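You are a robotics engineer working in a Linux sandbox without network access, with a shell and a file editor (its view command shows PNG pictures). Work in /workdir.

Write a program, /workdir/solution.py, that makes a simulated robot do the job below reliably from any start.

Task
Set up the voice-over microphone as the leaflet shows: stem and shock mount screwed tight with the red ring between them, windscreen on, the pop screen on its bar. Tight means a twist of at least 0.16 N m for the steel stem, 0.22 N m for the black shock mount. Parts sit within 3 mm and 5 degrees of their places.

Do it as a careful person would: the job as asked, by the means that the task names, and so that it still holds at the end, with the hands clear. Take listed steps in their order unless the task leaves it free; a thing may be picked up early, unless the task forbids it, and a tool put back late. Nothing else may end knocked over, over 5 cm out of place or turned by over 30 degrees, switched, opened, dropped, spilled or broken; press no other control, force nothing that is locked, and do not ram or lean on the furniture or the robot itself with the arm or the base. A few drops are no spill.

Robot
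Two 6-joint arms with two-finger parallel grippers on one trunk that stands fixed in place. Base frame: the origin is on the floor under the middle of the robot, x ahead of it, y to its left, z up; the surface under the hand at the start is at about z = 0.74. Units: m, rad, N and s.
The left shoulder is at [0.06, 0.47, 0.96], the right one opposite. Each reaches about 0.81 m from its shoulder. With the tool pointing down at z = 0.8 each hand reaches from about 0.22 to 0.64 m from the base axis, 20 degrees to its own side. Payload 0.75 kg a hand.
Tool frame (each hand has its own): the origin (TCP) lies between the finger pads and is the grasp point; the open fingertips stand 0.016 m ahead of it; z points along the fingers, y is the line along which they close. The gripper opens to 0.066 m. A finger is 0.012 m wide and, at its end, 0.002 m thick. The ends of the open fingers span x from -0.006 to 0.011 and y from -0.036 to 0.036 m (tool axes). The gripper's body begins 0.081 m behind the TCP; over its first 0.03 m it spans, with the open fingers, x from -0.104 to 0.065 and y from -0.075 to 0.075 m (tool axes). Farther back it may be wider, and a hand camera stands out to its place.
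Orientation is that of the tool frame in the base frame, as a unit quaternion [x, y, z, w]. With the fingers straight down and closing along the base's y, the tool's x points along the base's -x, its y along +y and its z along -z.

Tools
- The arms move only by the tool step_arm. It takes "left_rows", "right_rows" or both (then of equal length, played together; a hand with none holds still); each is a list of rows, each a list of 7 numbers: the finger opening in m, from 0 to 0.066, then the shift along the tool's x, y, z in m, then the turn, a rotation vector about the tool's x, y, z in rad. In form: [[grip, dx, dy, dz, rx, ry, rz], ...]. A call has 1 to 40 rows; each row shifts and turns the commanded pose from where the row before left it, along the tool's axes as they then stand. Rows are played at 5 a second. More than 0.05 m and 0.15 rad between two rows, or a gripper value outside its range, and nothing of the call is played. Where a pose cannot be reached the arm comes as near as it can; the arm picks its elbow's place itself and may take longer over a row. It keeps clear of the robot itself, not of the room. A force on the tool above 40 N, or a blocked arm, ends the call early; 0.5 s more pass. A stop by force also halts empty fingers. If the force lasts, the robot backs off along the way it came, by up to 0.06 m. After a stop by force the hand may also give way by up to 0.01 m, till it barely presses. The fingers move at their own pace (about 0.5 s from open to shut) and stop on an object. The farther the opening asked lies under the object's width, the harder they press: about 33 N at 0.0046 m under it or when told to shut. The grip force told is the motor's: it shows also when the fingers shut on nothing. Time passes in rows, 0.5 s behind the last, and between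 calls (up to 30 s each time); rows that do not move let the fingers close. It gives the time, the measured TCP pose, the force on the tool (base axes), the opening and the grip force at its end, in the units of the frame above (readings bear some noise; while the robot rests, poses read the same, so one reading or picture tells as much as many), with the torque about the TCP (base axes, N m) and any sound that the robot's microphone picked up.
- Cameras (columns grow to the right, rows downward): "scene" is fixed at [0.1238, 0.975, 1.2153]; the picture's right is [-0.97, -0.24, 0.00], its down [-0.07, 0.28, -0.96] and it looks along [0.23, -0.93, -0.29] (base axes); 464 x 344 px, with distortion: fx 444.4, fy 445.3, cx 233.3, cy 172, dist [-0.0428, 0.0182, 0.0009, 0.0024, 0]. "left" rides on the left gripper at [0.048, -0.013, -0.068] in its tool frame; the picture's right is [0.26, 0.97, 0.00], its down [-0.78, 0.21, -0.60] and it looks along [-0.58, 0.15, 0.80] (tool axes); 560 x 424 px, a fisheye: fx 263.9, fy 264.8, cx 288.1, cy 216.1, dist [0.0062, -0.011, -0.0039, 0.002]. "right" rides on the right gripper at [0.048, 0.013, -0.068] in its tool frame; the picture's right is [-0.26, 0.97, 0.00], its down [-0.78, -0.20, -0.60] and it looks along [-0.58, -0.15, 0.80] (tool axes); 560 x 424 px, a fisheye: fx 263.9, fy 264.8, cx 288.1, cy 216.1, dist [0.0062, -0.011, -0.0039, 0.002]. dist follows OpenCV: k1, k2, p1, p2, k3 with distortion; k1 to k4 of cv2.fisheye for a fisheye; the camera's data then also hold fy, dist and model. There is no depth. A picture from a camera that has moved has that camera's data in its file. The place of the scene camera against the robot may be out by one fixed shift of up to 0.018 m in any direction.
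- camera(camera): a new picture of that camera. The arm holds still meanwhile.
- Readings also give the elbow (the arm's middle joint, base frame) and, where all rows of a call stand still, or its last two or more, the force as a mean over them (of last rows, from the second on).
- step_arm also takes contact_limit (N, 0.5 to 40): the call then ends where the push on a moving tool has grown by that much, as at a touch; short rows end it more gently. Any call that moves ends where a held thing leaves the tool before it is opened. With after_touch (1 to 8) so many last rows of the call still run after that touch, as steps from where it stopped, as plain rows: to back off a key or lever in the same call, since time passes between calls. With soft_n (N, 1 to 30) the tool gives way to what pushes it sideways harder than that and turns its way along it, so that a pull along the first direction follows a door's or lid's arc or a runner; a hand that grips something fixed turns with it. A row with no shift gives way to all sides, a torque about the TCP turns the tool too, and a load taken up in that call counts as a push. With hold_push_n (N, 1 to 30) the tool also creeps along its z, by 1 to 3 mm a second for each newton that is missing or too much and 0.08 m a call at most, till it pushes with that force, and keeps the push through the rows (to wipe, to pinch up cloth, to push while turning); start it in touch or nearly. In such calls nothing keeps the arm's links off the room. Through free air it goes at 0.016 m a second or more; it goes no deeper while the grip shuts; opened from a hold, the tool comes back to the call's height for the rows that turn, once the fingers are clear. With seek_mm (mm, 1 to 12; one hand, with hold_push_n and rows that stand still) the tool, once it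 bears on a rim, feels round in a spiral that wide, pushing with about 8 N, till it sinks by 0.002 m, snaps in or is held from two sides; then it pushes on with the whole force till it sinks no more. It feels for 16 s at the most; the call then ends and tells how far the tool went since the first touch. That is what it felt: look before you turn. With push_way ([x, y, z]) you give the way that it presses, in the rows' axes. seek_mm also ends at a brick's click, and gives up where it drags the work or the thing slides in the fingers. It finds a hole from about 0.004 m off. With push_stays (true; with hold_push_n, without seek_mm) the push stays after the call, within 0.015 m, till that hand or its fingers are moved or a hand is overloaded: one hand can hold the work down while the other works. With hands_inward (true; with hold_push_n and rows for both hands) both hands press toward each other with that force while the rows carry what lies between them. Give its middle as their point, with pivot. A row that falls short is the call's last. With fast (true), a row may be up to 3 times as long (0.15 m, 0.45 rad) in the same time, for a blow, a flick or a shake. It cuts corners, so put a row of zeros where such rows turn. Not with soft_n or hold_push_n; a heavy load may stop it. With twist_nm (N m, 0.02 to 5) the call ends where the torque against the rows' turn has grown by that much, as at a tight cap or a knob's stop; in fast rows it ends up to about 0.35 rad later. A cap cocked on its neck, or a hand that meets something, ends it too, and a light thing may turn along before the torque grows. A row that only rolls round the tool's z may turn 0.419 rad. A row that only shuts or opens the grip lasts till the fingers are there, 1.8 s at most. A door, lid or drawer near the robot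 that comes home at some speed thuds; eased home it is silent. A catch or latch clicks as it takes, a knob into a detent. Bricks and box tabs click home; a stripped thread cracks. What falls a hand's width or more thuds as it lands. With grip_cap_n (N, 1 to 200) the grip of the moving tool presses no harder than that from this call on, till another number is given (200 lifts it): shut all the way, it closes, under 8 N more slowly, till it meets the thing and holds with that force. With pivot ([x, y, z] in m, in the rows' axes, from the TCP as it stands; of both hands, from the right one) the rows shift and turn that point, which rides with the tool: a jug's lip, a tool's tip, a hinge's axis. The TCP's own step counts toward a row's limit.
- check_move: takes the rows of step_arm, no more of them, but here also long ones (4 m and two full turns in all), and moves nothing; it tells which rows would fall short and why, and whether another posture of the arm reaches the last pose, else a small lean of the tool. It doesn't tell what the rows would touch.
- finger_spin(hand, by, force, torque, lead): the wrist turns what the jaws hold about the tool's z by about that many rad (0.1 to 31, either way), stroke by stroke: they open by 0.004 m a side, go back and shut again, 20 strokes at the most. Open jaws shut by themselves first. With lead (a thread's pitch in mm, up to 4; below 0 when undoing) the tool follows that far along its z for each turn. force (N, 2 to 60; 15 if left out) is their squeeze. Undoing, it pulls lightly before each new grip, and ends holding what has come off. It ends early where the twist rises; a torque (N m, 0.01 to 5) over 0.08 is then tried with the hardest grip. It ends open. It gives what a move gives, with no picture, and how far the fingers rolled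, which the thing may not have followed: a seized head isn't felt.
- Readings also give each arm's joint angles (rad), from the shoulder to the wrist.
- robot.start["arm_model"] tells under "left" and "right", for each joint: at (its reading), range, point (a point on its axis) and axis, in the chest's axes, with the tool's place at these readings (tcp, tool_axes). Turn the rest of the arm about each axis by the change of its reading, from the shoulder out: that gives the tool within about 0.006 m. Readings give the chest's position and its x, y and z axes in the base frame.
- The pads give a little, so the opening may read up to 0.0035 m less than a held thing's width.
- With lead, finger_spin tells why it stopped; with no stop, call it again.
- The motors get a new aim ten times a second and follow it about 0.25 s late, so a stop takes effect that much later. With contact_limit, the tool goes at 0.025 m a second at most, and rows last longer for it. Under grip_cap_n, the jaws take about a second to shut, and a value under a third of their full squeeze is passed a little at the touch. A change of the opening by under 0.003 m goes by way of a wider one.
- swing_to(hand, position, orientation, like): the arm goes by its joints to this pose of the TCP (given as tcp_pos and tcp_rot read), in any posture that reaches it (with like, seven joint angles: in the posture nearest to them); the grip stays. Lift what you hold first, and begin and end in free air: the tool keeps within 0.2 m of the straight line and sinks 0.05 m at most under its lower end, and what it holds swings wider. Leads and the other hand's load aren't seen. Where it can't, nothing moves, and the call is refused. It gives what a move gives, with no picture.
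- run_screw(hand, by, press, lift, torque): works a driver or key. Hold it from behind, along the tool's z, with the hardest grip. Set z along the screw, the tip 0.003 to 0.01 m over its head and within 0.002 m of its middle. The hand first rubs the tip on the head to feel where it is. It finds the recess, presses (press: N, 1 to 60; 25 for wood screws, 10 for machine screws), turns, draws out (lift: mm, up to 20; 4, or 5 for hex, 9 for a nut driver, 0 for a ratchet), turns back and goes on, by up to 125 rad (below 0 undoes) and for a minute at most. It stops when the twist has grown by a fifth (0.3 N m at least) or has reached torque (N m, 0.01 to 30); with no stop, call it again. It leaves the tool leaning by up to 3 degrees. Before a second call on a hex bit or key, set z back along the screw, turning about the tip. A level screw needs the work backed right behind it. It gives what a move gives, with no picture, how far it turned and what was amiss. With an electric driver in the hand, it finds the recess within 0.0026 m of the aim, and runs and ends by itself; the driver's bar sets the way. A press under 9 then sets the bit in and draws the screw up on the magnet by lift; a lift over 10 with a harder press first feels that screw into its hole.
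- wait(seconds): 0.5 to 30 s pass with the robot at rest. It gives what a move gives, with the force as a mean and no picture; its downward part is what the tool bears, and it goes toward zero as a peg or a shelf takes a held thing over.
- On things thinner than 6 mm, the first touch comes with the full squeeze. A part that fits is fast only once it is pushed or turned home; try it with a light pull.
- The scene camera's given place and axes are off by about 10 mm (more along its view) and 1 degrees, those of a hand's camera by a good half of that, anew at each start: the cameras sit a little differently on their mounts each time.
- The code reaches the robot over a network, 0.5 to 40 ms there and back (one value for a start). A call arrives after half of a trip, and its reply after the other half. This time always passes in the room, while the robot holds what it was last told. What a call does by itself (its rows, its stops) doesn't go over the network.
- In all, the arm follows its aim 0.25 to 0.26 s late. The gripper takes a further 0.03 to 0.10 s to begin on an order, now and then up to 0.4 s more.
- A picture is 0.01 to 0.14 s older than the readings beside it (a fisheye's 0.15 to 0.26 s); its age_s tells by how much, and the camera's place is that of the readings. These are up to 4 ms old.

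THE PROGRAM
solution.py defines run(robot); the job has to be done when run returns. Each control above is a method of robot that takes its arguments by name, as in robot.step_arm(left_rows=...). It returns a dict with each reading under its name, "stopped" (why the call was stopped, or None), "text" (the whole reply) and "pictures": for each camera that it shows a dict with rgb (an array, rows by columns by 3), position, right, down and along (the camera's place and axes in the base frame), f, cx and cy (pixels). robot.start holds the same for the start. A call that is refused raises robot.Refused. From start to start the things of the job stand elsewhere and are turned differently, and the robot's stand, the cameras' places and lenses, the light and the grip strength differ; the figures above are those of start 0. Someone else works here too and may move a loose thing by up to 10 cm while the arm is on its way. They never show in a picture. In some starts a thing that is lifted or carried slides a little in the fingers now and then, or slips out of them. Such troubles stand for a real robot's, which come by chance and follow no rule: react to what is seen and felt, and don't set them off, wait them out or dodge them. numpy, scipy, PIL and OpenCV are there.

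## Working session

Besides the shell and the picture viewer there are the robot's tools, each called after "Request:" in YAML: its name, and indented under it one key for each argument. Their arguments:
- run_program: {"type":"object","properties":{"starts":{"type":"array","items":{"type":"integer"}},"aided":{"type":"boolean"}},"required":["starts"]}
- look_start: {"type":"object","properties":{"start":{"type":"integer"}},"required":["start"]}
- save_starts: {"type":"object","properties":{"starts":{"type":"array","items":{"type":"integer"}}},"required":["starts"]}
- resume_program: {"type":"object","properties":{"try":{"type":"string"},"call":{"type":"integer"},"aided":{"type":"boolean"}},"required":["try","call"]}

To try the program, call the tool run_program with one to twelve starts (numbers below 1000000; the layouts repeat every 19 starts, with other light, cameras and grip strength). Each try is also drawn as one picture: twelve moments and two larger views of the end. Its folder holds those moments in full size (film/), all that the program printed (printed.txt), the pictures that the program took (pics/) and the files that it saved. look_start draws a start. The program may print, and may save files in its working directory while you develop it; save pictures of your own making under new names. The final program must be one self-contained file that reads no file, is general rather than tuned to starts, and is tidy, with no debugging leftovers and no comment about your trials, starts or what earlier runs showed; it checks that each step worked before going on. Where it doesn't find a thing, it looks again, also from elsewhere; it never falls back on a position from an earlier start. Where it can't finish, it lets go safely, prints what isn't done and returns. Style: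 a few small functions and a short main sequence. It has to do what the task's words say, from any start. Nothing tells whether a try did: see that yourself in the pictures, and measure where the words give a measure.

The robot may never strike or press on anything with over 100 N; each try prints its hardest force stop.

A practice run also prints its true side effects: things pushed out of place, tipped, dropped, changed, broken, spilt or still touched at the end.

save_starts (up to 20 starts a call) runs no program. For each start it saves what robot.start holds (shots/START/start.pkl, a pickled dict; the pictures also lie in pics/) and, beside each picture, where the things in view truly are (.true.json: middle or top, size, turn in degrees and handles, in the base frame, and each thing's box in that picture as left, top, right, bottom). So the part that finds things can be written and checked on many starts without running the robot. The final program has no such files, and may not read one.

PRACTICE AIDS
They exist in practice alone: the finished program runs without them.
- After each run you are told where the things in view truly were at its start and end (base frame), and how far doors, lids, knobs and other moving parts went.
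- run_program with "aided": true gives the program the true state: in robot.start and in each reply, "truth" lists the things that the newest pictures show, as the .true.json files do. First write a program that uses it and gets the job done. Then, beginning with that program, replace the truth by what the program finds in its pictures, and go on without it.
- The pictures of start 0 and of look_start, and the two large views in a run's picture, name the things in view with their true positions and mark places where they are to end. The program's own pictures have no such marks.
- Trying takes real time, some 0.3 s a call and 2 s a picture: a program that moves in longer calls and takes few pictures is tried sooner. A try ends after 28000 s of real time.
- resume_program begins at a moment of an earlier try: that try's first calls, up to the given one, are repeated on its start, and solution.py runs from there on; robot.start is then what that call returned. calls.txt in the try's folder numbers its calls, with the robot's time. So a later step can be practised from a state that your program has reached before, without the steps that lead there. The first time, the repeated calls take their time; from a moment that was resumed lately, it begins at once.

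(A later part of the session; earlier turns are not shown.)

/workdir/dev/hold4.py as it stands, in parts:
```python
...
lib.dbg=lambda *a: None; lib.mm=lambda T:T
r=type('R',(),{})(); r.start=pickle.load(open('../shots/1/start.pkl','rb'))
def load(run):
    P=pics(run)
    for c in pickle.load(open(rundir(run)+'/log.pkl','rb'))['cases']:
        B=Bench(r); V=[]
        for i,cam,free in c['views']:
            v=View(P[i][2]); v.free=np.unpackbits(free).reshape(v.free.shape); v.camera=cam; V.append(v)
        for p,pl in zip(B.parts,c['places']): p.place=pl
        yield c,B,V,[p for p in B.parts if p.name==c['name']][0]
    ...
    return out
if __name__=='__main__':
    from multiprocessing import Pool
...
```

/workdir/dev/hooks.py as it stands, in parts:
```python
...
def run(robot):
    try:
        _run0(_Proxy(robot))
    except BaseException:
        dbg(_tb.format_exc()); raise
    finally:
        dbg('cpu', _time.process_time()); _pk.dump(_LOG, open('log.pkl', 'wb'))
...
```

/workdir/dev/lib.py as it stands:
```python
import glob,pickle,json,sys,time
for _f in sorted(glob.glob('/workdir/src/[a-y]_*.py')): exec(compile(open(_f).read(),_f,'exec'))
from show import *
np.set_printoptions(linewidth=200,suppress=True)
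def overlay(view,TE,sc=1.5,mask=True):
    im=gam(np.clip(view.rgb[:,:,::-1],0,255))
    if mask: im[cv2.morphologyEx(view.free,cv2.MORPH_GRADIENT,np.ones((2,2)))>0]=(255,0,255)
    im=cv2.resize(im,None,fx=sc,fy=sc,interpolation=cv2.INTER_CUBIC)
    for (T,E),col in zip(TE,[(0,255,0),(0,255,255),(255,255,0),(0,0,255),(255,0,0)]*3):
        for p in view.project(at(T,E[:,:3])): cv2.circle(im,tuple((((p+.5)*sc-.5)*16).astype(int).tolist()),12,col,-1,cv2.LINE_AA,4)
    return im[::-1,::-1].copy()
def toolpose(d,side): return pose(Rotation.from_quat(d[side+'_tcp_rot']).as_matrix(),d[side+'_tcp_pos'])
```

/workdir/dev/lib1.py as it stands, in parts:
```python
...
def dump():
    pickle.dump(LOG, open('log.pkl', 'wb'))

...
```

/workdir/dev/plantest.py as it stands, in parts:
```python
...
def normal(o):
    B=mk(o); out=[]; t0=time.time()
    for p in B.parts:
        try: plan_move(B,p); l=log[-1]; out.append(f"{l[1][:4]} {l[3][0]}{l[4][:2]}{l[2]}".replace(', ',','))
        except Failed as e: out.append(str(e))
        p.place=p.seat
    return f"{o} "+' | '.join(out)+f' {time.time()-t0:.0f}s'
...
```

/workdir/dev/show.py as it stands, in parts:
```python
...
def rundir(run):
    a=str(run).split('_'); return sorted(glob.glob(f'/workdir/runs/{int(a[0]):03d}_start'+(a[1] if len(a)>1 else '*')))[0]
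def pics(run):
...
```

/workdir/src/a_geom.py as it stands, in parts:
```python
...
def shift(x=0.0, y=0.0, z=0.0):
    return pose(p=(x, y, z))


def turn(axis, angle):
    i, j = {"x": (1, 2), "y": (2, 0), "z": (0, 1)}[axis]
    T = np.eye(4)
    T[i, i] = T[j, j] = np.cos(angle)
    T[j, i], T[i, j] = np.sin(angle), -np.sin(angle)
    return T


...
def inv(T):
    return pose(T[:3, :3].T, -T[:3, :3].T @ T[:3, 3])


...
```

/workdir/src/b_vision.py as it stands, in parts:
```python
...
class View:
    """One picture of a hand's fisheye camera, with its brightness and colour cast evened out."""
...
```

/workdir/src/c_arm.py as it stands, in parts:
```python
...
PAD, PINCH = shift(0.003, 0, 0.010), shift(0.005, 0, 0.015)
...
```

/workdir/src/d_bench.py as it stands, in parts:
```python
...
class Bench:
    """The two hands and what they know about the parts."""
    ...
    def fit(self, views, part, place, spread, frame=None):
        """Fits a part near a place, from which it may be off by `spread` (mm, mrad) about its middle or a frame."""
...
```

```bash
cd /workdir && n=$(grep -n "plan bar" runs/035_start405/dbg.txt | head -1 | cut -d: -f1); sed -n "$n,\$p" runs/035_start405/dbg.txt | grep -v "fit correct" | grep -v "try \|cand" | cut -c1-230 | head -110
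```

```text
[735 p96 852s] plan bar 2.23 right [40, 0, 40] 2.2 [-42.   0.]
[735 p96 852s] travel left 0.67 [ -1.5  208.45 218.31] [-127.23  533.57  332.04] [-127.23  533.57  332.04]
[736 p96 857s] travel right 0.92 [ 20.69 -13.4  295.74] [ -89.74 -109.55  295.74] [ -89.74 -109.55  155.74]
[739 p97 863s]   fit fit:bar share 0.94 n 77 m 1.40 |u| 0.4 d [ 1.5 -0.6  0.   0.   0.  -2.6]
[742 p98 865s]   fit fit:bar share 0.96 n 77 m 1.46 |u| 1.2 d [-0.3 -0.1 -0.2  0.   0.   0.1]
[743 p98 867s] home [ 0.3 -0.1  0.7] [ 0.2  0.1 -0.3]
[745 p99 868s]   fit fit:bar share 0.95 n 61 m 1.49 |u| 0.3 d [-0.   0.2 -0.   0.   0.  -0.2]
[745 p99 868s] bar at [ -68.39 -110.03   -0.27    0.      0.      0.02] F [-4.5, -4.6, 3.5] [-0.11, -0.01, -0.18] w 0.029 0.1 [([-71, -108], -90.0, 0, [0, 150])] 
[746 p99 869s] bar shut [ -68.39 -110.03   -0.27    0.     -0.      0.02] F [-4.1, -4.9, 3.7] [-0.13, 0.08, -0.17] w 0.0112 31.1 [([-70, -108], -90.0, 0, [0, 150])] ('hold', [57.1, -0.3, 72.6, -0.3, -139.9, -0.2])
[747 p99 872s] bar lifted [ -69.49 -112.32   47.9    -0.21    0.08   -0.1 ] F [1.2, 0.3, -8.0] [0.13, 0.01, 0.2] w 0.0112 31.0 [([-71, -110], -90.0, 0, [48, 198])] ('hold', [57.1, -0.3, 72.6, -0.3, -139.9, -0.2])
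[747 p99 872s] travel right 0.51 [ -72.35 -112.08  140.21] [-44.98  -0.11 160.3 ] [-44.98  -0.11 160.3 ]
[748 p99 874s] travel left 0.68 [-130.63  533.13  332.03] [-74.06 211.8  220.  ] [-74.06 211.8  220.  ]
[753 p101 881s]   fit fit:bar share 0.84 n 154 m 1.22 |u| 2.0 d [-1.6 -0.   0.8 -4.4 -8.5  2.8]
[753 p101 881s]   fit fit:bar share 0.84 n 154 m 1.23 |u| 0.9 d [-1.7 -0.1  0.8 -6.1 -6.8  3.7]
[753 p101 881s]   fit fit:bar share 0.78 n 152 m 1.16 |u| 0.3 d [  0.3   0.2   0.5  -3.3 -41.1  -1.1]
[753 p101 881s]   fit fit:bar share 0.62 n 156 m 0.88 |u| 2.2 d [-2.1 -0.   0.  -4.9 -3.7  3.4]
[753 p101 881s]   fit fit:bar share 0.83 n 154 m 1.21 |u| 2.6 d [-6.1 -0.  -4.5 -5.3 -8.1  2. ]
[753 p101 881s]   fit fit:bar share 0.84 n 156 m 1.24 |u| 1.0 d [-6.2 -0.1 -4.5 -9.3 -6.3  0.1]
[753 p101 881s]   fit fit:bar share 0.49 n 155 m 0.72 |u| 2.5 d [ 0.8  0.2  0.1 -2.4 34.9  2.3]
[753 p101 881s]   fit fit:bar share 0.53 n 143 m 0.78 |u| 2.1 d [ 3.4  0.2  5.1 -2.2 10.6  0.6]
[753 p101 881s]   fit fit:bar share 0.54 n 158 m 0.80 |u| 1.5 d [ 6.2 -0.1  9.9 -9.6 23.   1.4]
[753 p101 881s]   fit fit:bar share 0.52 n 145 m 0.80 |u| 0.7 d [-0.4  0.2  0.5 -1.4  2.1  0.7]
[753 p101 881s]   fit fit:bar share 0.55 n 151 m 0.81 |u| 1.4 d [ 1.1 -0.1  3.4 -6.4 26.6  5.9]
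[753 p101 881s]   fit fit:bar share 0.56 n 142 m 0.82 |u| 1.5 d [  7.5  -0.    8.9  -8.3 -40.6   0.4]
[753 p101 881s]   fit fit:bar share 0.49 n 158 m 0.74 |u| 1.2 d [-0.7 -0.   0.2 -4.4  8.8  3.6]
[753 p101 881s]   fit fit:bar share 0.55 n 143 m 0.85 |u| 1.0 d [ -0.6   0.3  -2.1  -0.9 -43.1  -0.9]
[753 p101 881s]   fit fit:bar share 0.55 n 160 m 0.83 |u| 0.5 d [-1.1 -0.1  2.1 -9.9  5.3 -0.3]
[753 p101 881s]   fit fit:bar share 0.58 n 148 m 0.83 |u| 2.2 d [ -1.4  -0.1  -0.3  -4.8 -22.    3.6]
[753 p101 881s]   fit fit:bar share 0.65 n 158 m 0.97 |u| 1.6 d [-4.2 -0.1 -1.5 -6.4  3.7  4.3]
[753 p101 881s]   fit fit:bar share 0.57 n 139 m 0.88 |u| 1.2 d [ -4.6   0.3  -7.6  -1.1 -46.5  -0.9]
[753 p101 881s]   fit fit:bar share 0.50 n 107 m 0.72 |u| 1.3 d [ -0.8   0.2   0.5  -1.  -12.8   0.1]
[753 p101 881s]   fit fit:bar share 0.55 n 108 m 0.77 |u| 1.4 d [ -1.6   0.2  -3.2  -1.  -42.8  -0.8]
[753 p101 881s]   fit fit:bar share 0.50 n 116 m 0.76 |u| 0.5 d [-3.3  0.3 -0.4 -0.5  2.4 -0.8]
[753 p101 881s]   fit fit:bar share 0.44 n 103 m 0.68 |u| 0.3 d [-0.1  0.2  0.1 -0.8 -1.6  0.4]
[753 p101 881s]   fit fit:bar share 0.50 n 103 m 0.75 |u| 0.5 d [ -0.8   0.2   0.5  -1.5 -22.7  -0.2]
[753 p101 881s]   fit fit:bar share 0.53 n 101 m 0.79 |u| 0.3 d [  0.5   0.2  -0.3  -1.9 -42.2  -1.1]
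[753 p101 881s]   fit fit:bar share 0.47 n 95 m 0.72 |u| 0.4 d [-0.1  0.2  0.1 -1.3 -1.9  0.5]
[753 p101 881s]   fit fit:bar share 0.52 n 98 m 0.78 |u| 0.7 d [-1.4  0.3  1.1 -0.4 -7.  -0.3]
[753 p101 881s]   fit fit:bar share 0.52 n 98 m 0.78 |u| 0.4 d [-1.5  0.3  1.4 -0.9 -1.2 -0.7]
[753 p101 881s]   fit fit:bar share 0.55 n 95 m 0.78 |u| 1.4 d [ -0.9   0.2   0.8  -0.7 -11.3   0.4]
[753 p101 881s]   fit fit:bar share 0.55 n 95 m 0.82 |u| 0.7 d [-1.4  0.2  1.2 -1.5 -4.8  0.4]
[753 p101 881s]   fit fit:bar share 0.58 n 96 m 0.86 |u| 0.6 d [  3.3   0.2   2.6  -2.4 -50.3  -0.2]
[753 p101 881s] bar over [-40.69   1.27  67.92   0.22  -0.52  -0.09] F [-3.8, -5.5, 0.0] [0.1, -0.05, 0.12] w 0.0112 31.0 [([-41, 2], -90.0, 0, [68, 218])] ('hold', [55.1, 0.1, 73.8, -0.2, -140.4, 0.1])
[754 p101 884s] home [-0.3 -1.3 -0.8] [-0.   0.1  0.1]
[755 p101 885s]   slide [-0.34 -1.83  0.23] [-4.3, -8.9, 2.7]
[756 p101 886s]   slide [ 0.13 -0.26 -0.91] [2.4, 3.7, 4.6]
[757 p101 886s]   slide [-1.06 -1.21 -5.42] [-1.1, -2.2, 2.9]
[758 p101 888s]   feed [-0.69 -0.32 10.2 ] [5.8, 9.7, -4.6]
[759 p101 889s]   feed [-0.09  0.39  5.76] [0.5, 0.2, 2.6]
[760 p101 890s]   feed [0.14 0.43 0.4 ] [-1.2, 0.3, 4.6]
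[761 p101 890s]   feed [1.64 0.93 0.01] [-2.5, -1.7, 8.4]
[762 p101 892s]   feed [2.85 1.28 0.11] [-3.0, -1.6, 11.2]
[766 p103 894s]   fit fit:bar share 0.81 n 106 m 1.12 |u| 1.8 d [ 0.7 -0.   1.   3.9 16.9 -4.4]
[766 p103 894s]   fit fit:bar share 0.87 n 107 m 1.22 |u| 1.0 d [ 0.5 -0.   0.4  5.1 50.4 -5. ]
[766 p103 894s]   fit fit:bar share 0.73 n 77 m 1.05 |u| 0.9 d [  5.6  -0.    0.3   8.4 -99.9  -1.5]
[766 p103 894s]   fit fit:bar share 0.52 n 104 m 0.75 |u| 1.0 d [ 0.4 -0.  -0.   4.1  7.3 -3.6]
[766 p103 894s]   fit fit:bar share 0.85 n 107 m 1.18 |u| 2.3 d [-4.2  0.  -4.7  5.2 50.3 -4.8]
[766 p103 894s]   fit fit:bar share 0.88 n 107 m 1.23 |u| 0.9 d [-4.1  0.  -4.8  8.5 53.6 -1.7]
[766 p103 894s]   fit fit:bar share 0.60 n 100 m 0.82 |u| 0.9 d [ 0.5  0.  -0.1  4.5  4.2 -3.4]
[766 p103 894s]   fit fit:bar share 0.71 n 82 m 0.96 |u| 1.3 d [  3.3  -0.   -0.6   4.8 -21.1  -4.9]
[766 p103 894s]   fit fit:bar share 0.91 n 58 m 1.30 |u| 1.9 d [   0.8    0.   -12.4    5.7 -258.3   -0. ]
[766 p103 894s]   fit fit:bar share 0.71 n 87 m 0.95 |u| 1.0 d [ 0.1 -0.1 -0.5  4.9  4.2 -4. ]
[766 p103 894s]   fit fit:bar share 0.67 n 86 m 0.98 |u| 1.8 d [  4.1   0.1  -0.    8.6 -30.5  -9.1]
[766 p103 894s]   fit fit:bar share 0.65 n 83 m 0.98 |u| 0.8 d [  4.2   0.1  -0.1  13.6 -29.3  -3.7]
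[766 p103 894s]   fit fit:bar share 0.62 n 88 m 0.85 |u| 1.8 d [ 1.3  0.   0.   7.6 -2.5 -6.8]
[766 p103 894s]   fit fit:bar share 0.69 n 80 m 1.00 |u| 2.1 d [ -0.6   0.1  -5.2   8.8 -39.   -9.5]
[766 p103 894s]   fit fit:bar share 0.68 n 79 m 0.98 |u| 0.9 d [ -0.5   0.1  -5.3  13.2 -39.4  -4.3]
[766 p103 894s]   fit fit:bar share 0.55 n 75 m 0.76 |u| 1.3 d [ 0.4  0.  -0.2  7.1  2.4 -6.2]
[766 p103 894s]   fit fit:bar share 0.52 n 86 m 0.75 |u| 1.4 d [ -1.3   0.1  -0.6   9.4  48.  -10.3]
[766 p103 894s]   fit fit:bar share 0.55 n 66 m 0.77 |u| 0.9 d [ 5.4 -0.1  3.3 11.   0.7 -2.5]
[766 p103 894s]   fit fit:bar share 0.55 n 49 m 0.75 |u| 0.8 d [ 0.6 -0.3  0.4  1.7  1.1 -1.8]
[766 p103 894s]   fit fit:bar share 0.56 n 45 m 0.78 |u| 0.7 d [ 1.4 -0.1 -0.5  4.6 12.3 -3.3]
[766 p103 894s]   fit fit:bar share 0.62 n 73 m 0.87 |u| 0.5 d [-1.2 -0.3 -0.   3.8 62.  -2.2]
[766 p103 894s]   fit fit:bar share 0.42 n 38 m 0.57 |u| 0.5 d [ 0.1 -0.3 -0.2  1.2  1.3 -1.5]
[766 p103 894s]   fit fit:bar share 0.49 n 37 m 0.69 |u| 0.8 d [ 1.  -0.2 -1.3  3.7 19.9 -4.3]
[766 p103 894s]   fit fit:bar share 0.49 n 39 m 0.72 |u| 0.7 d [ 0.4 -0.1 -4.7  7.1 20.2 -1.6]
[766 p103 894s]   fit fit:bar share 0.41 n 34 m 0.57 |u| 0.4 d [ 0.2 -0.3 -0.1  1.2  0.8 -1.4]
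[766 p103 894s]   fit fit:bar share 0.47 n 34 m 0.68 |u| 0.7 d [ 1.2 -0.2 -1.1  2.6 19.3 -3.2]
[766 p103 894s]   fit fit:bar share 0.62 n 53 m 0.85 |u| 1.5 d [   8.    -0.2    6.7   10.7 -119.1   -2.5]
[766 p103 894s]   fit fit:bar share 0.53 n 57 m 0.70 |u| 0.5 d [ 0.1 -0.2 -0.1  2.3  2.4 -2. ]
[766 p103 894s]   fit fit:bar share 0.62 n 55 m 0.88 |u| 1.6 d [-2.8 -0.  -2.6  7.9 31.3 -7.5]
[766 p103 894s]   fit fit:bar share 0.53 n 60 m 0.81 |u| 1.1 d [ -4.7  -0.1   0.9  14.3 184.5  -1.4]
[766 p103 894s] bar fed [-24.4    0.7    3.89  -0.41 -15.54   0.28] F [-2.7, -0.8, 11.1] [-0.29, 0.23, -0.2] w 0.0112 31.1 [([-40, 2], -92.0, 2, [6, 156])] ('hold', [45.2, -0.3, 84.8, -0.1, -155.2, -0.3])
[771 p105 899s]   fit fit:bar share 0.62 n 128 m 0.95 |u| 0.4 d [-0.3  0.1  0.1 -0.1 -4.1  0.3]
[771 p105 899s]   fit fit:bar share 0.78 n 124 m 1.17 |u| 2.3 d [  2.1   0.1  -0.3   0.2 149.9  -0.1]
[771 p105 899s]   fit fit:bar share 0.76 n 123 m 1.16 |u| 0.7 d [  2.1   0.1  -0.2   0.2 150.4   0.1]
[771 p105 899s]   fit fit:bar share 0.51 n 131 m 0.76 |u| 0.6 d [-0.4  0.2 -0.4  0.9  2.5 -0.4]
[771 p105 899s]   fit fit:bar share 0.76 n 123 m 1.14 |u| 2.9 d [ -3.1   0.1  -4.8   0.1 149.7  -0. ]
[771 p105 899s]   fit fit:bar share 0.69 n 146 m 1.02 |u| 1.2 d [ -5.6  -0.   -4.5  -2.7 185.8  -0.6]
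[771 p105 899s]   fit fit:bar share 0.51 n 136 m 0.74 |u| 2.5 d [ 1.  -0.  -0.7 -0.7 32.3  0.7]
[771 p105 899s]   fit fit:bar share 0.55 n 133 m 0.83 |u| 1.6 d [-1.1  0.2 -3.7  2.  58.9 -1.5]
[771 p105 899s]   fit fit:bar share 0.70 n 155 m 1.01 |u| 1.7 d [ -4.4  -0.    9.   -1.2 290.   -0.4]
[771 p105 899s]   fit fit:bar share 0.49 n 134 m 0.75 |u| 0.4 d [ 0.1 -0.   0.1 -0.9 -5.5  0.5]
[771 p105 899s]   fit fit:bar share 0.56 n 135 m 0.84 |u| 1.7 d [ 2.8 -0.   2.3 -1.5 83.8  0.6]
[771 p105 899s]   fit fit:bar share 0.69 n 139 m 1.02 |u| 1.5 d [ -7.1  -0.    4.9  -1.9 249.2  -0.3]
[771 p105 899s]   fit fit:bar share 0.48 n 134 m 0.71 |u| 2.6 d [ -1.5  -0.   -0.1  -0.1 -32.3  -0. ]
[771 p105 899s]   fit fit:bar share 0.57 n 136 m 0.86 |u| 1.6 d [-2.2 -0.  -2.  -1.3 85.4  0.6]
[771 p105 899s]   fit fit:bar share 0.67 n 144 m 0.96 |u| 2.1 d [-14.2  -0.    0.6  -1.7 265.1  -0.2]
[771 p105 899s]   fit fit:bar share 0.46 n 102 m 0.68 |u| 0.4 d [ 0.2  0.1 -0.1  2.1  3.4 -0.9]
[771 p105 899s]   fit fit:bar share 0.46 n 103 m 0.68 |u| 0.9 d [-0.6  0.1 -0.4  1.6 61.6 -1.3]
[771 p105 899s]   fit fit:bar share 0.58 n 104 m 0.82 |u| 1.8 d [-10.7   0.2   6.3   7.4 238.4  -0.3]
[771 p105 899s]   fit fit:bar share 0.49 n 100 m 0.71 |u| 0.5 d [ 0.2  0.1 -0.1  2.5  4.  -1.3]
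[771 p105 899s]   fit fit:bar share 0.44 n 98 m 0.67 |u| 0.6 d [-0.3  0.1  0.2  1.3 42.3 -0.9]
[771 p105 899s]   fit fit:bar share 0.55 n 106 m 0.76 |u| 2.2 d [ 3.3 -0.  16.8  5.8 90.8 -0.7]
[771 p105 899s]   fit fit:bar share 0.52 n 95 m 0.75 |u| 0.9 d [ 0.5  0.1 -0.2  2.3 10.3 -0.8]
[771 p105 899s]   fit fit:bar share 0.54 n 96 m 0.79 |u| 0.5 d [ 1.4  0.  -0.5  1.4  4.4  0. ]
[771 p105 899s]   fit fit:bar share 0.60 n 96 m 0.83 |u| 2.7 d [ -1.8  -0.   20.3   5.5 205.2  -0.1]
[771 p105 899s]   fit fit:bar share 0.55 n 104 m 0.79 |u| 0.7 d [ 0.6  0.   0.3  1.7 -2.9 -0.5]
[771 p105 899s]   fit fit:bar share 0.54 n 91 m 0.80 |u| 1.0 d [ -2.9   0.    0.3   2.1 -20.7  -1.1]
[771 p105 899s]   fit fit:bar share 0.57 n 90 m 0.80 |u| 2.3 d [ -7.   -0.   15.8   5.3 208.4   0.3]
```

```bash
cd /workdir; cat dev/sl2.py dev/shares.py; grep -n "case(" src/*.py; n=$(grep -n "bar fed" runs/035_start405/dbg.txt | head -1 | cut -d: -f1); sed -n "$n,\$p" runs/035_start405/dbg.txt | grep -v "  fit \|try \|cand\|travel" | cut -c1-200 | head -70; for d in runs/0{25,26,27,28,30,31,32,33,35}_*; do python -c "
import pickle,sys
L=pickle.load(open('$d/log.pkl','rb')); print('$d'[5:],len(L['cases']),end='; ')"; done
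```

```text
import glob,re,sys,numpy as np,collections
R=collections.defaultdict(list)
for d in sorted(sum([glob.glob(f'/workdir/runs/{int(a):03d}_*') for a in sys.argv[1:]],[])):
    cur=None
    for l in open(d+'/dbg.txt'):
        if m:=re.search(r"\] plan ([a-z ]+) [\d.]+ (\w+)",l): side=m[2]; cur=None
        if m:=re.search(r"\] ([a-z ]+) over ",l): cur=dict(name=m[1],side=side,S=[],H=None,run=d[-3:]); R[m[1]].append(cur)
        elif 'fit' in l or 'FAILED' in l: cur=None
        if cur and (m:=re.search(r"home \[([^\]]*)\]",l)) and not cur['S']: cur['H']=np.array(m[1].split(),float)
        if cur and (m:=re.search(r"slide \[([^\]]*)\]",l)): cur['S'].append(np.array(m[1].split(),float))
np.set_printoptions(precision=1,suppress=True)
for k,v in R.items():
    v=[c for c in v if c['S']]
    print(k,[len(c['S']) for c in v])
    if k in('bar','pop screen'): continue
    f=lambda c,p:(np.array([[.707,.707],[.707,-.707]])@(p[:2]*[1,1 if c['side']=='right' else -1]))
    for nm,sel in (('at once',[c for c in v if len(c['S'])<=2]),('blocked',[c for c in v if len(c['S'])>2])):
        if sel:
            A=np.array([f(c,c['S'][0]) for c in sel]); H=np.array([f(c,c['H']) for c in sel])
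            print('   ',nm,len(sel),'home(rad,tan)',H.mean(0),H.std(0),'first slide',A.mean(0),A.std(0), 'steps2-5',np.mean([f(c,p) for c in sel for p in c['S'][1:5]] or [[0,0]],0))
import glob,re,sys,collections
D=collections.defaultdict(list)
for d in sorted(sum([glob.glob(f'/workdir/runs/{int(a):03d}_*') for a in sys.argv[1:]],[])):
    S=[]; pic=None
    for l in open(d+'/dbg.txt'):
        if m:=re.search(r"p(\d+) .*fit fit:([a-z ]+) share ([\d.]+)",l):
            if m[1]!=pic:
                if len(S)==1: D[name,'confirm'].append((S[0],d[-3:]+'p'+pic))
                S=[]
            pic,name=m[1],m[2]; S.append(float(m[3]))
        if (m:=re.search(r"\] ([a-z ]+) (over|fed|gap) ",l)) and S: D[m[1],m[2]].append((max(S),d[-3:]+'p'+pic)); S=[]
for k in sorted(D): v=sorted(D[k]); print(k,len(v),'med',v[len(v)//2][0],' '.join(f'{a}@{b}' for a,b in v[:5]))
src/d_bench.py:56:        case(self, hand, views)
[766 p103 894s] bar fed [-24.4    0.7    3.89  -0.41 -15.54   0.28] F [-2.7, -0.8, 11.1] [-0.29, 0.23, -0.2] w 0.0112 31.1 [([-40, 2], -92.0, 2, [6, 156])] ('hold', [45.2, -0.3, 84.8, -0.1, -155.2, -0
[771 p105 899s] bar over [-35.69   2.05  51.7   -0.18  -7.17   0.29] F [2.4, 4.3, -6.3] [0.14, -0.05, 0.11] w 0.0111 31.0 [([-37, 3], -92.0, 2, [56, 206])] ('hold', [57.3, -0.2, 77.8, -0.1, -146.6, -0
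[772 p105 902s] home [ 2.6 -1.9  0.6] [-0.1 -0.1 -0.2]
[773 p105 904s] home [-1.3  0.5 -0. ] [-0.   0.  -0.1]
[774 p105 905s]   slide [-1.06 -2.56  2.01] [2.0, 3.1, 6.1]
[775 p105 906s]   slide [-1.08 -2.23  2.58] [-6.4, -8.7, 3.3]
[776 p105 907s]   slide [0.15 1.19 2.64] [-5.7, -6.7, 2.6]
[777 p105 908s]   slide [0.54 1.48 2.74] [-4.8, -7.7, 2.5]
[778 p105 909s]   slide [1.7  2.91 2.75] [-6.3, -7.9, 4.7]
[779 p105 910s]   slide [2.82 3.62 2.51] [2.0, 4.7, 7.9]
[780 p105 911s]   slide [1.69 3.81 2.93] [-5.9, -7.3, 3.6]
[781 p105 912s]   slide [4.58 5.38 2.49] [0.0, 3.2, 6.2]
[782 p105 914s]   slide [3.8  5.38 2.75] [-6.4, -8.2, 4.0]
[783 p105 915s]   slide [0.31 2.3  2.44] [7.0, 10.9, 0.3]
[788 p107 918s] bar over [-44.17   2.6   58.07  -2.86  11.92   0.07] F [2.6, 2.8, -6.3] [0.14, -0.18, 0.11] w 0.0111 31.2 [([-28, 7], -93.0, 13, [57, 205])] ('hold', [57.8, 0.6, 73.2, -0.4, -138.2, 0.
[789 p107 921s] home [-3.7  2.  -0.7] [0.  0.2 0.5]
[790 p107 923s] home [ 1.5 -1.3  0.1] [-0.   0.  -0.1]
[791 p107 925s] home [-1.1 -0.2  2.9] [ 0.   0.  -0.1]
[792 p107 926s]   slide [-2.19 -4.3   0.19] [-3.3, -5.1, 7.0]
[793 p107 927s]   slide [ 0.38 -0.25 -1.27] [-3.0, -5.0, 2.9]
[794 p107 928s]   slide [-0.44 -0.77 -5.07] [-1.6, -4.4, 2.4]
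[795 p107 929s]   feed [-0.21 -0.62 11.91] [7.0, 11.5, -5.5]
[796 p107 930s]   feed [-0.16 -0.61  7.56] [-1.0, -0.3, 3.2]
[797 p107 931s]   feed [0.32 0.5  2.42] [-6.7, -10.7, 3.3]
[798 p107 932s]   feed [ 1.17  0.6  -0.01] [-1.8, 1.8, 7.6]
[799 p107 933s]   feed [ 1.57  0.85 -0.01] [-4.6, -6.2, 10.4]
[800 p107 934s]   feed [ 1.78  0.72 -0.1 ] [-4.9, -3.5, 11.0]
[804 p109 936s] bar fed [-30.89   0.57   2.64  -0.58 -12.21   0.39] F [-4.0, -3.4, 10.9] [-0.28, 0.07, -0.05] w 0.0111 31.1 [([-41, 2], -92.0, 1, [6, 156])] ('hold', [53.1, 0.2, 82.1, -0.4, -149.9, 0.
[809 p111 942s] FAILED the bar is not seen as it should lie in the fingers
[816 p111 955s] home [0.3 2.1 2.6] [ 0.1 -0.2  0.1]
[817 p111 956s] home [ 0.3 -1.4  0.1] [-0.2  0.   0.1]
[818 p111 957s]   slide [-2.58 -5.03 -2.3 ] [0.2, 0.0, 2.8]
[819 p111 958s]   slide [-1.86 -3.81 -5.52] [-5.4, -3.5, 4.3]
[820 p111 960s]   feed [ 2.48  0.89 16.7 ] [4.9, 5.5, 0.3]
[821 p111 961s]   feed [ 4.39  1.   16.45] [-2.6, -4.7, 8.5]
[848 p117 1005s] match pop screen 0.89 [ -54.08 -185.12    0.      0.      0.      2.12] 538
[848 p117 1005s] found pop screen [ -54.08 -185.12    0.      0.      0.      2.12] [([-61, -183], -90.0, 0, [0, 114])]
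[848 p117 1005s] match bar 0.4 [ -68.25 -104.16   -0.27    0.      0.     -0.17] 248
[848 p117 1005s] match bar 0.37 [ -66.12 -110.07    0.68   -1.78   -1.      1.5 ] 253
[848 p117 1005s] match bar 0.4 [ -68.22 -105.29    0.      0.      0.     -0.19] 252
[848 p117 1005s] match bar 0.37 [ -66.16 -104.7     1.26    0.42   -1.04    1.8 ] 253
[848 p117 1005s] match bar 0.23 [-34.91   4.93   6.     0.     0.     0.74] 329
[848 p117 1005s] match bar 0.22 [-38.18  -2.55   5.55  -2.65   1.39  -1.56] 326
[848 p117 1005s] match bar 0.37 [-73.57 -46.6    0.     0.     0.     2.67] 374
[848 p117 1005s] match bar 0.4 [-66.91 -49.69   1.36  -5.51  -6.06   0.66] 383
[848 p117 1005s] match bar 0.38 [ -53.58 -168.68    0.      0.      0.    -76.91] 215
[848 p117 1005s] match bar 0.25 [ -53.75 -164.27   10.74    4.5     3.17  -83.74] 202
[848 p117 1005s] match bar 0.37 [ -47.48 -128.66    0.      0.      0.    -87.86] 351
[848 p117 1005s] match bar 0.42 [ -55.65 -120.46   -5.64    4.5     3.39  -88.34] 330
[848 p117 1005s] match bar 0.35 [ -58.54 -192.46    0.      0.      0.      3.99] 409
[848 p117 1005s] match bar 0.44 [ -53.79 -184.54   -3.3     5.79   -6.91    4.48] 361
[848 p117 1005s] match bar 0.24 [ 31.98 -57.77  19.5    0.     0.    92.52] 267
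[848 p117 1005s] match bar 0.27 [ 30.22 -60.74  15.31  -8.4    4.84  89.38] 276
[848 p117 1005s] match bar 0.55 [-122.7   -24.14   -9.      0.      0.      1.16] 69
[848 p117 1005s] match bar 0.39 [-122.98  -24.76   -5.29    1.68    2.37    0.59] 45
[848 p117 1005s] match bar 0.29 [ -50.47 -206.07    0.      0.      0.     -0.16] 213
[848 p117 1005s] match bar 0.37 [ -46.77 -210.16    6.24   -2.95   -1.86    2.41] 247
[848 p117 1005s] match bar 0.27 [   9.68 -108.35    0.     -0.     -0.    -91.05] 440
[848 p117 1005s] match bar 0.28 [  -2.4  -117.92   15.61   -6.09   -0.22  -89.85] 424
[848 p117 1005s] match bar 0.5 [43.28  5.5  19.5   0.    0.   30.85] 108
[848 p117 1005s] match bar 0.49 [43.7   7.51 19.83  0.88 -0.37 32.37] 104
[848 p117 1005s] match bar 0.33 [-73.32   4.19   0.     0.     0.    -0.29] 375
[848 p117 1005s] match bar 0.36 [-72.2   11.11  -3.04   9.11  -6.31   1.27] 356
[848 p117 1005s] match bar 0.34 [115.81 142.45   0.     0.     0.     1.13] 254
[848 p117 1005s] match bar 0.28 [114.49 145.37   1.49   2.24  -0.05   2.2 ] 255
[848 p117 1005s] match bar 0.38 [-73.21 -34.92   0.     0.     0.    -1.1 ] 399
[848 p117 1005s] match bar 0.35 [-66.79 -31.79  -1.04   0.68  -6.01   0.17] 389
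[848 p117 1005s] match bar 0.3 [119.08  62.03   0.     0.     0.     0.04] 264
[848 p117 1005s] match bar 0.28 [118.34  57.84   1.19  -3.69   0.23  -1.83] 247
[848 p117 1005s] match bar 0.32 [17.6  49.48 19.5   0.    0.   91.21] 298
025_start200 32; 025_start208 28; 025_start214 30; 025_start237 28; 026_start240 2; 026_start241 2; 026_start242 2; 026_start243 2; 027_start244 12; 027_start245 0; 027_start246 0; 027_start247 6; 028_start248 15; 028_start249 14; 028_start250 14; 028_start251 16; 028_start252 14; 028_start253 14; 028_start254 14; 028_start255 14; 028_start256 14; 028_start257 14; 028_start258 15; 028_start259 15; 030_start300 17; 030_start304 14; 030_start333 14; 031_start304 15; 031_start333 14; 031_start352 16; 031_start371 16; 032_start300 66; 032_start307 22; 032_start371 46; 033_start310 14; 033_start311 14; 033_start312 14; 033_start313 16; 033_start315 15; 033_start316 14; 033_start317 14; 033_start318 18; 035_start405 20; 035_start411 14; 
```

```bash
cd /workdir && cat dev/ov.py; cd dev && python show.py 35_405 "[100,101,102,103,104,105,108,109]" 2 1.0 && cat hold6.py
```

```text
from lib import *
# ov.py RUN idxlist ncols scale [crop x0,y0,x1,y1 in flipped picture]
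run=sys.argv[1]; P=pics(run); L=pickle.load(open(rundir(run)+'/log.pkl','rb')); sc=float(sys.argv[4]); ims=[]
for i in eval(sys.argv[2]):
    if P[i][1]=='scene': ims.append(cv2.resize(gam(P[i][2]['rgb'][:,:,::-1]),None,fx=sc*1.2,fy=sc*1.2,interpolation=cv2.INTER_CUBIC)); continue
    v=View(P[i][2]); F=[f for f in L['fits'] if f['pic']==i%len(P)]
    if F: v.free=np.unpackbits(F[-1]['free']).reshape(v.free.shape)
    im=overlay(v,[(f['T'],f['E']) for f in F],sc,False)
    if len(sys.argv)>5: x0,y0,x1,y1=[int(c*sc) for c in eval(sys.argv[5])]; im=im[y0:y1,x0:x1].copy()
    cv2.putText(im,f'{i} '+' '.join(f"{f['tag']} {f['share']:.2f}" for f in F),(5,14),0,0.45,(0,255,255),1); ims.append(im)
cv2.imwrite('/workdir/pics/v.png',mosaic(ims,int(sys.argv[3])))
from hold4 import *
def job(run):
    out=[]; first=None; prev=2
    for c,B,V,part in load(run):
        t=c['truth'][0]; tc=np.r_[t[0],np.mean(t[3])]
        if len(V)==1 and prev==2: first=c['hold']
        go=len(V)==2 and prev==1; prev=len(V)
        if not go: continue
        for fake in (0,0.011,0.02):
            g=shift(z=fake)@c['tool']@first; slid=eval(sys.argv[1])
            trials=[(0,s) for s in eval(sys.argv[2])]+[(z,slid) for z in (-7,-14,-21,-28)]
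            F=[B.fit(V,part,shift(z=z/1e3)@g,s,c['tool']@PINCH) for z,s in trials]
            out.append((run,c['views'][-1][0],c['name'],fake,len(V),[(f.share,0,f.count,f.merit,(f.place@part.middle)[:3,3]*1e3-tc,lean(f.place)-t[2]) for f in F]))
    return out
from multiprocessing import Pool
with Pool(2) as p: R=sum(p.map(job,sys.argv[3:],1),[])
pickle.dump(R,open('hold4.pkl','wb'))
```

View /workdir/pics/v.png

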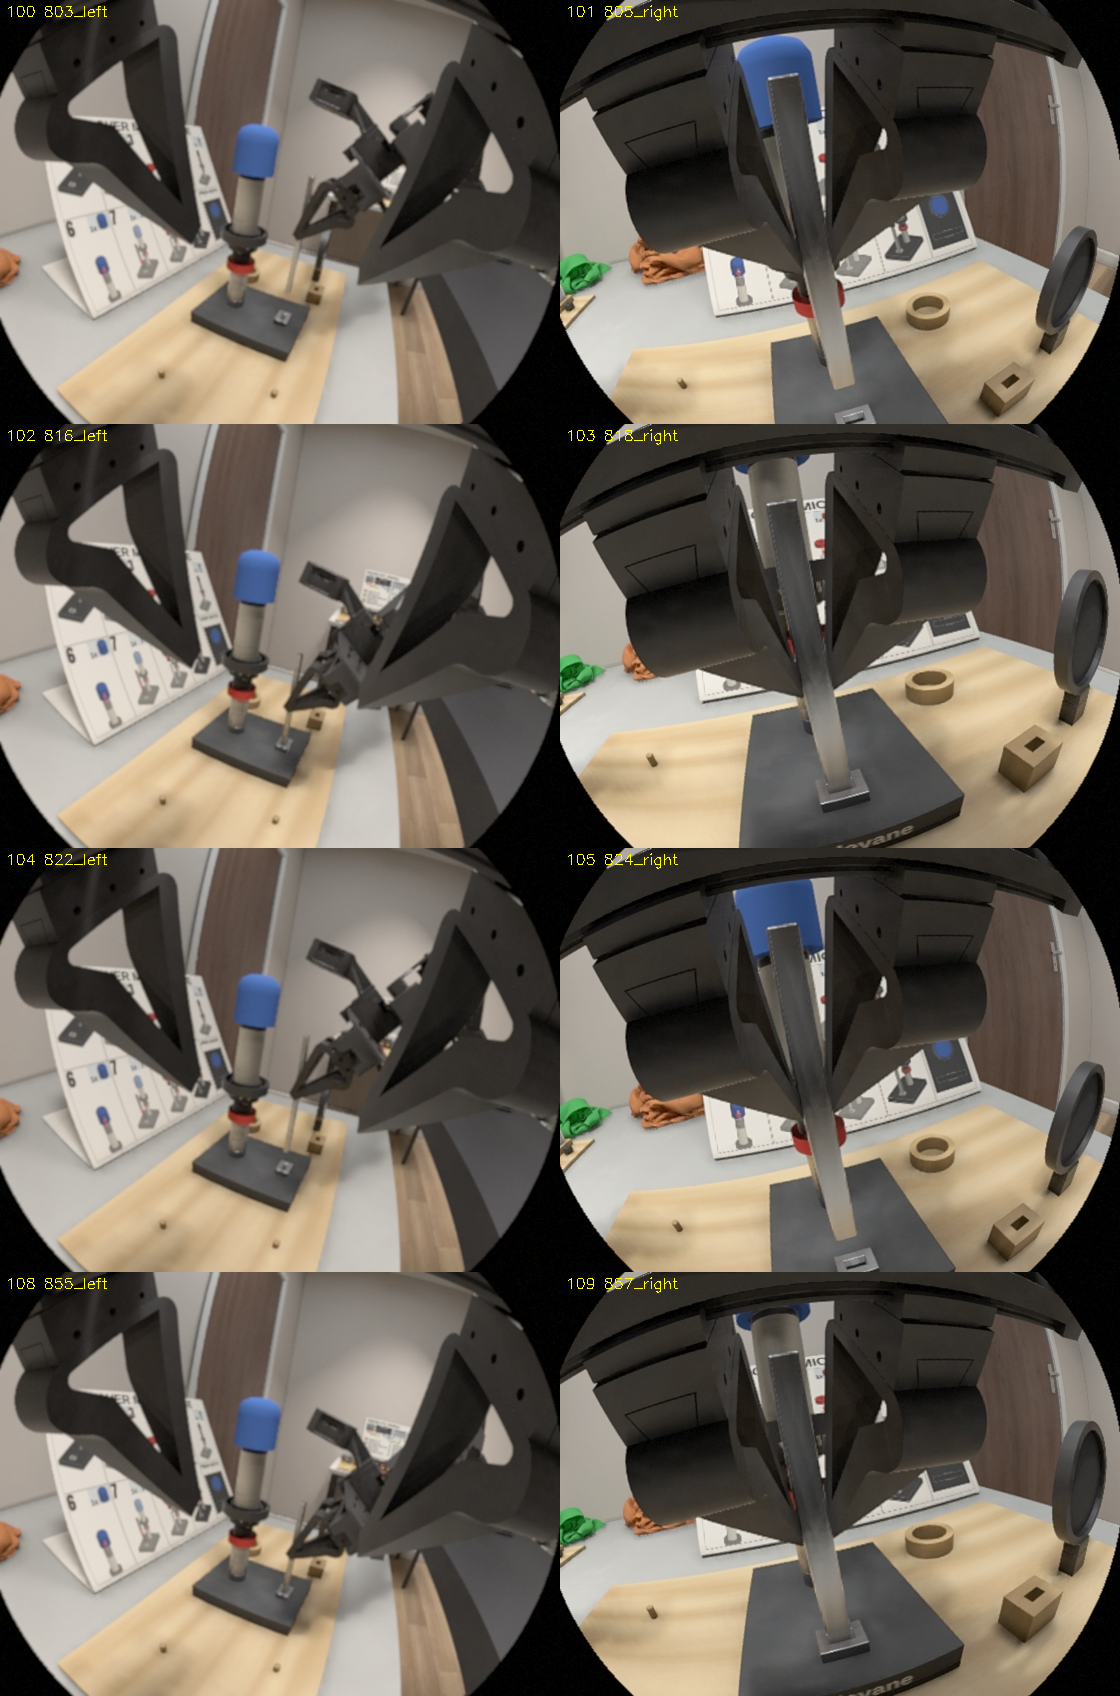

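```bash
cd /workdir/dev && cat hold4.py | head -20; sed -n 48,66p ../src/d_bench.py; cat > fol1.py <<'EOF'
from lib import *
import lib
lib.dbg=lambda *a: None
r=type('R',(),{})(); r.start=pickle.load(open('../shots/1/start.pkl','rb'))
def load(run):
    P=pics(run); L=pickle.load(open(rundir(run)+'/log.pkl','rb'))
    for c in L['cases']:
        B=Bench(r)
        for p,T in zip(B.parts,c['places']): p.place=T
        V=[]
        for i,cam,free in c['views']:
            v=View(P[i][2]); v.camera=cam; v.free=np.unpackbits(free).reshape(v.free.shape); V.append(v)
        yield c,B,V,[p for p in B.parts if p.name==c['name']][0]
SP=[1, 1, 1, 8, 15, 8], [3, 1, 3, 12, 70, 12], [8, 1, 8, 30, 250, 12]
def job(run):
    out=[]; rng=np.random.default_rng(int(run.replace('_','')))
    for c,B,V,part in load(run):
        if not c['truth'] or len(V)<2: continue
        t=c['truth'][0]; tc=np.r_[t[0],np.mean(t[3])]; F=c['tool']@PINCH
        for fake in (0,1):
            up,sw=(rng.choice([0,rng.uniform(0,.02)]),rng.normal()*.12) if fake else (0,0)
            g=shift(z=up)@F@turn('y',sw)@inv(F)@c['tool']@c['hold']
            overhang=part.top-(inv(g)@F)[2,3]; H=[]
            for drop,k in itertools.product(np.arange(0,np.clip(overhang,.01,.07),.007),range(3)):
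                f=B.fit(V,part,shift(z=-drop)@g,SP[k],F)
                H.append(dict(drop=drop,k=k,share=f.share,n=f.count,merit=f.merit,place=f.place,u=f.u))
            out.append(dict(run=run,pic=c['views'][-1][0],name=c['name'],fake=fake,g=g,tc=tc,tilt=t[2],H=H,mid=part.middle,F=F))
    return out
from multiprocessing import Pool
if __name__=='__main__':
    runs=[os.path.basename(d).replace('start','') for a in sys.argv[2:] for d in sorted(glob.glob(f'/workdir/runs/{int(a):03d}_*'))]
    with Pool(2) as p: R=sum(p.map(job,runs,1),[])
    pickle.dump(R,open(sys.argv[1],'wb')); print(len(R))
EOF
export OMP_NUM_THREADS=1 OPENBLAS_NUM_THREADS=1; time python fol1.py fol1.pkl 28 30 31 32 33 35
```

```text
from lib import *
import lib
lib.dbg=lambda *a: None; lib.mm=lambda T:T
r=type('R',(),{})(); r.start=pickle.load(open('../shots/1/start.pkl','rb'))
def load(run):
    P=pics(run)
    for c in pickle.load(open(rundir(run)+'/log.pkl','rb'))['cases']:
        B=Bench(r); V=[]
        for i,cam,free in c['views']:
            v=View(P[i][2]); v.free=np.unpackbits(free).reshape(v.free.shape); v.camera=cam; V.append(v)
        for p,pl in zip(B.parts,c['places']): p.place=pl
        yield c,B,V,[p for p in B.parts if p.name==c['name']][0]
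def job(run):
    out=[]
    for c,B,V,part in load(run):
        t=c['truth'][0]; tc=np.r_[t[0],np.mean(t[3])]
        for fake in (0,0.011,0.02) if len(V)>1 else (0,):
            g=shift(z=fake)@c['tool']@c['hold']; slid=[3, 0.4, 3, 12, 70, 12]
            trials=[(0,s) for s in ([0.3, 0.3, 0.3, 4, 7, 4], slid, [8, 0.5, 8, 30, 250, 30])]+[(z,slid) for z in (-7,-14,-21,-28) if len(V)>1]
            F=[B.fit(V,part,shift(z=z/1e3)@g,s,c['tool']@PINCH) for z,s in trials]
        return view

    def views(self):
        return [self.look(hand) for hand in self.hands if not hand.parked]

    def follow(self, hand):
        """Places a load anew in the fingers. It may have crept, swung or slid down, if that fits clearly better."""
        part, views, best = hand.load, self.views(), None
        case(self, hand, views)
        overhang = part.top - (inv(hand.hold) @ PINCH)[2, 3]
        spreads = [1, 1, 1, 8, 15, 8], [3, 1, 3, 12, 70, 12], [8, 1, 8, 30, 250, 12]
        for drop, spread in itertools.product(np.arange(0, np.clip(overhang, 0.01, 0.07), 0.007), spreads):
            fit = self.fit(views, part, shift(z=-drop) @ hand.tool @ hand.hold, spread, hand.tool @ PINCH)
            if not best or (fit.share > 0.6 and fit.merit > best.merit + 0.07):
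                best = fit
        if best.share < 0.67:
            raise Failed(f"the {part.name} is not seen as it should lie in the fingers")
        hand.hold, part.place = inv(hand.tool) @ best.place, best.place

1132
real	8m2.733s
user	15m31.478s
sys	0m3.315s
```

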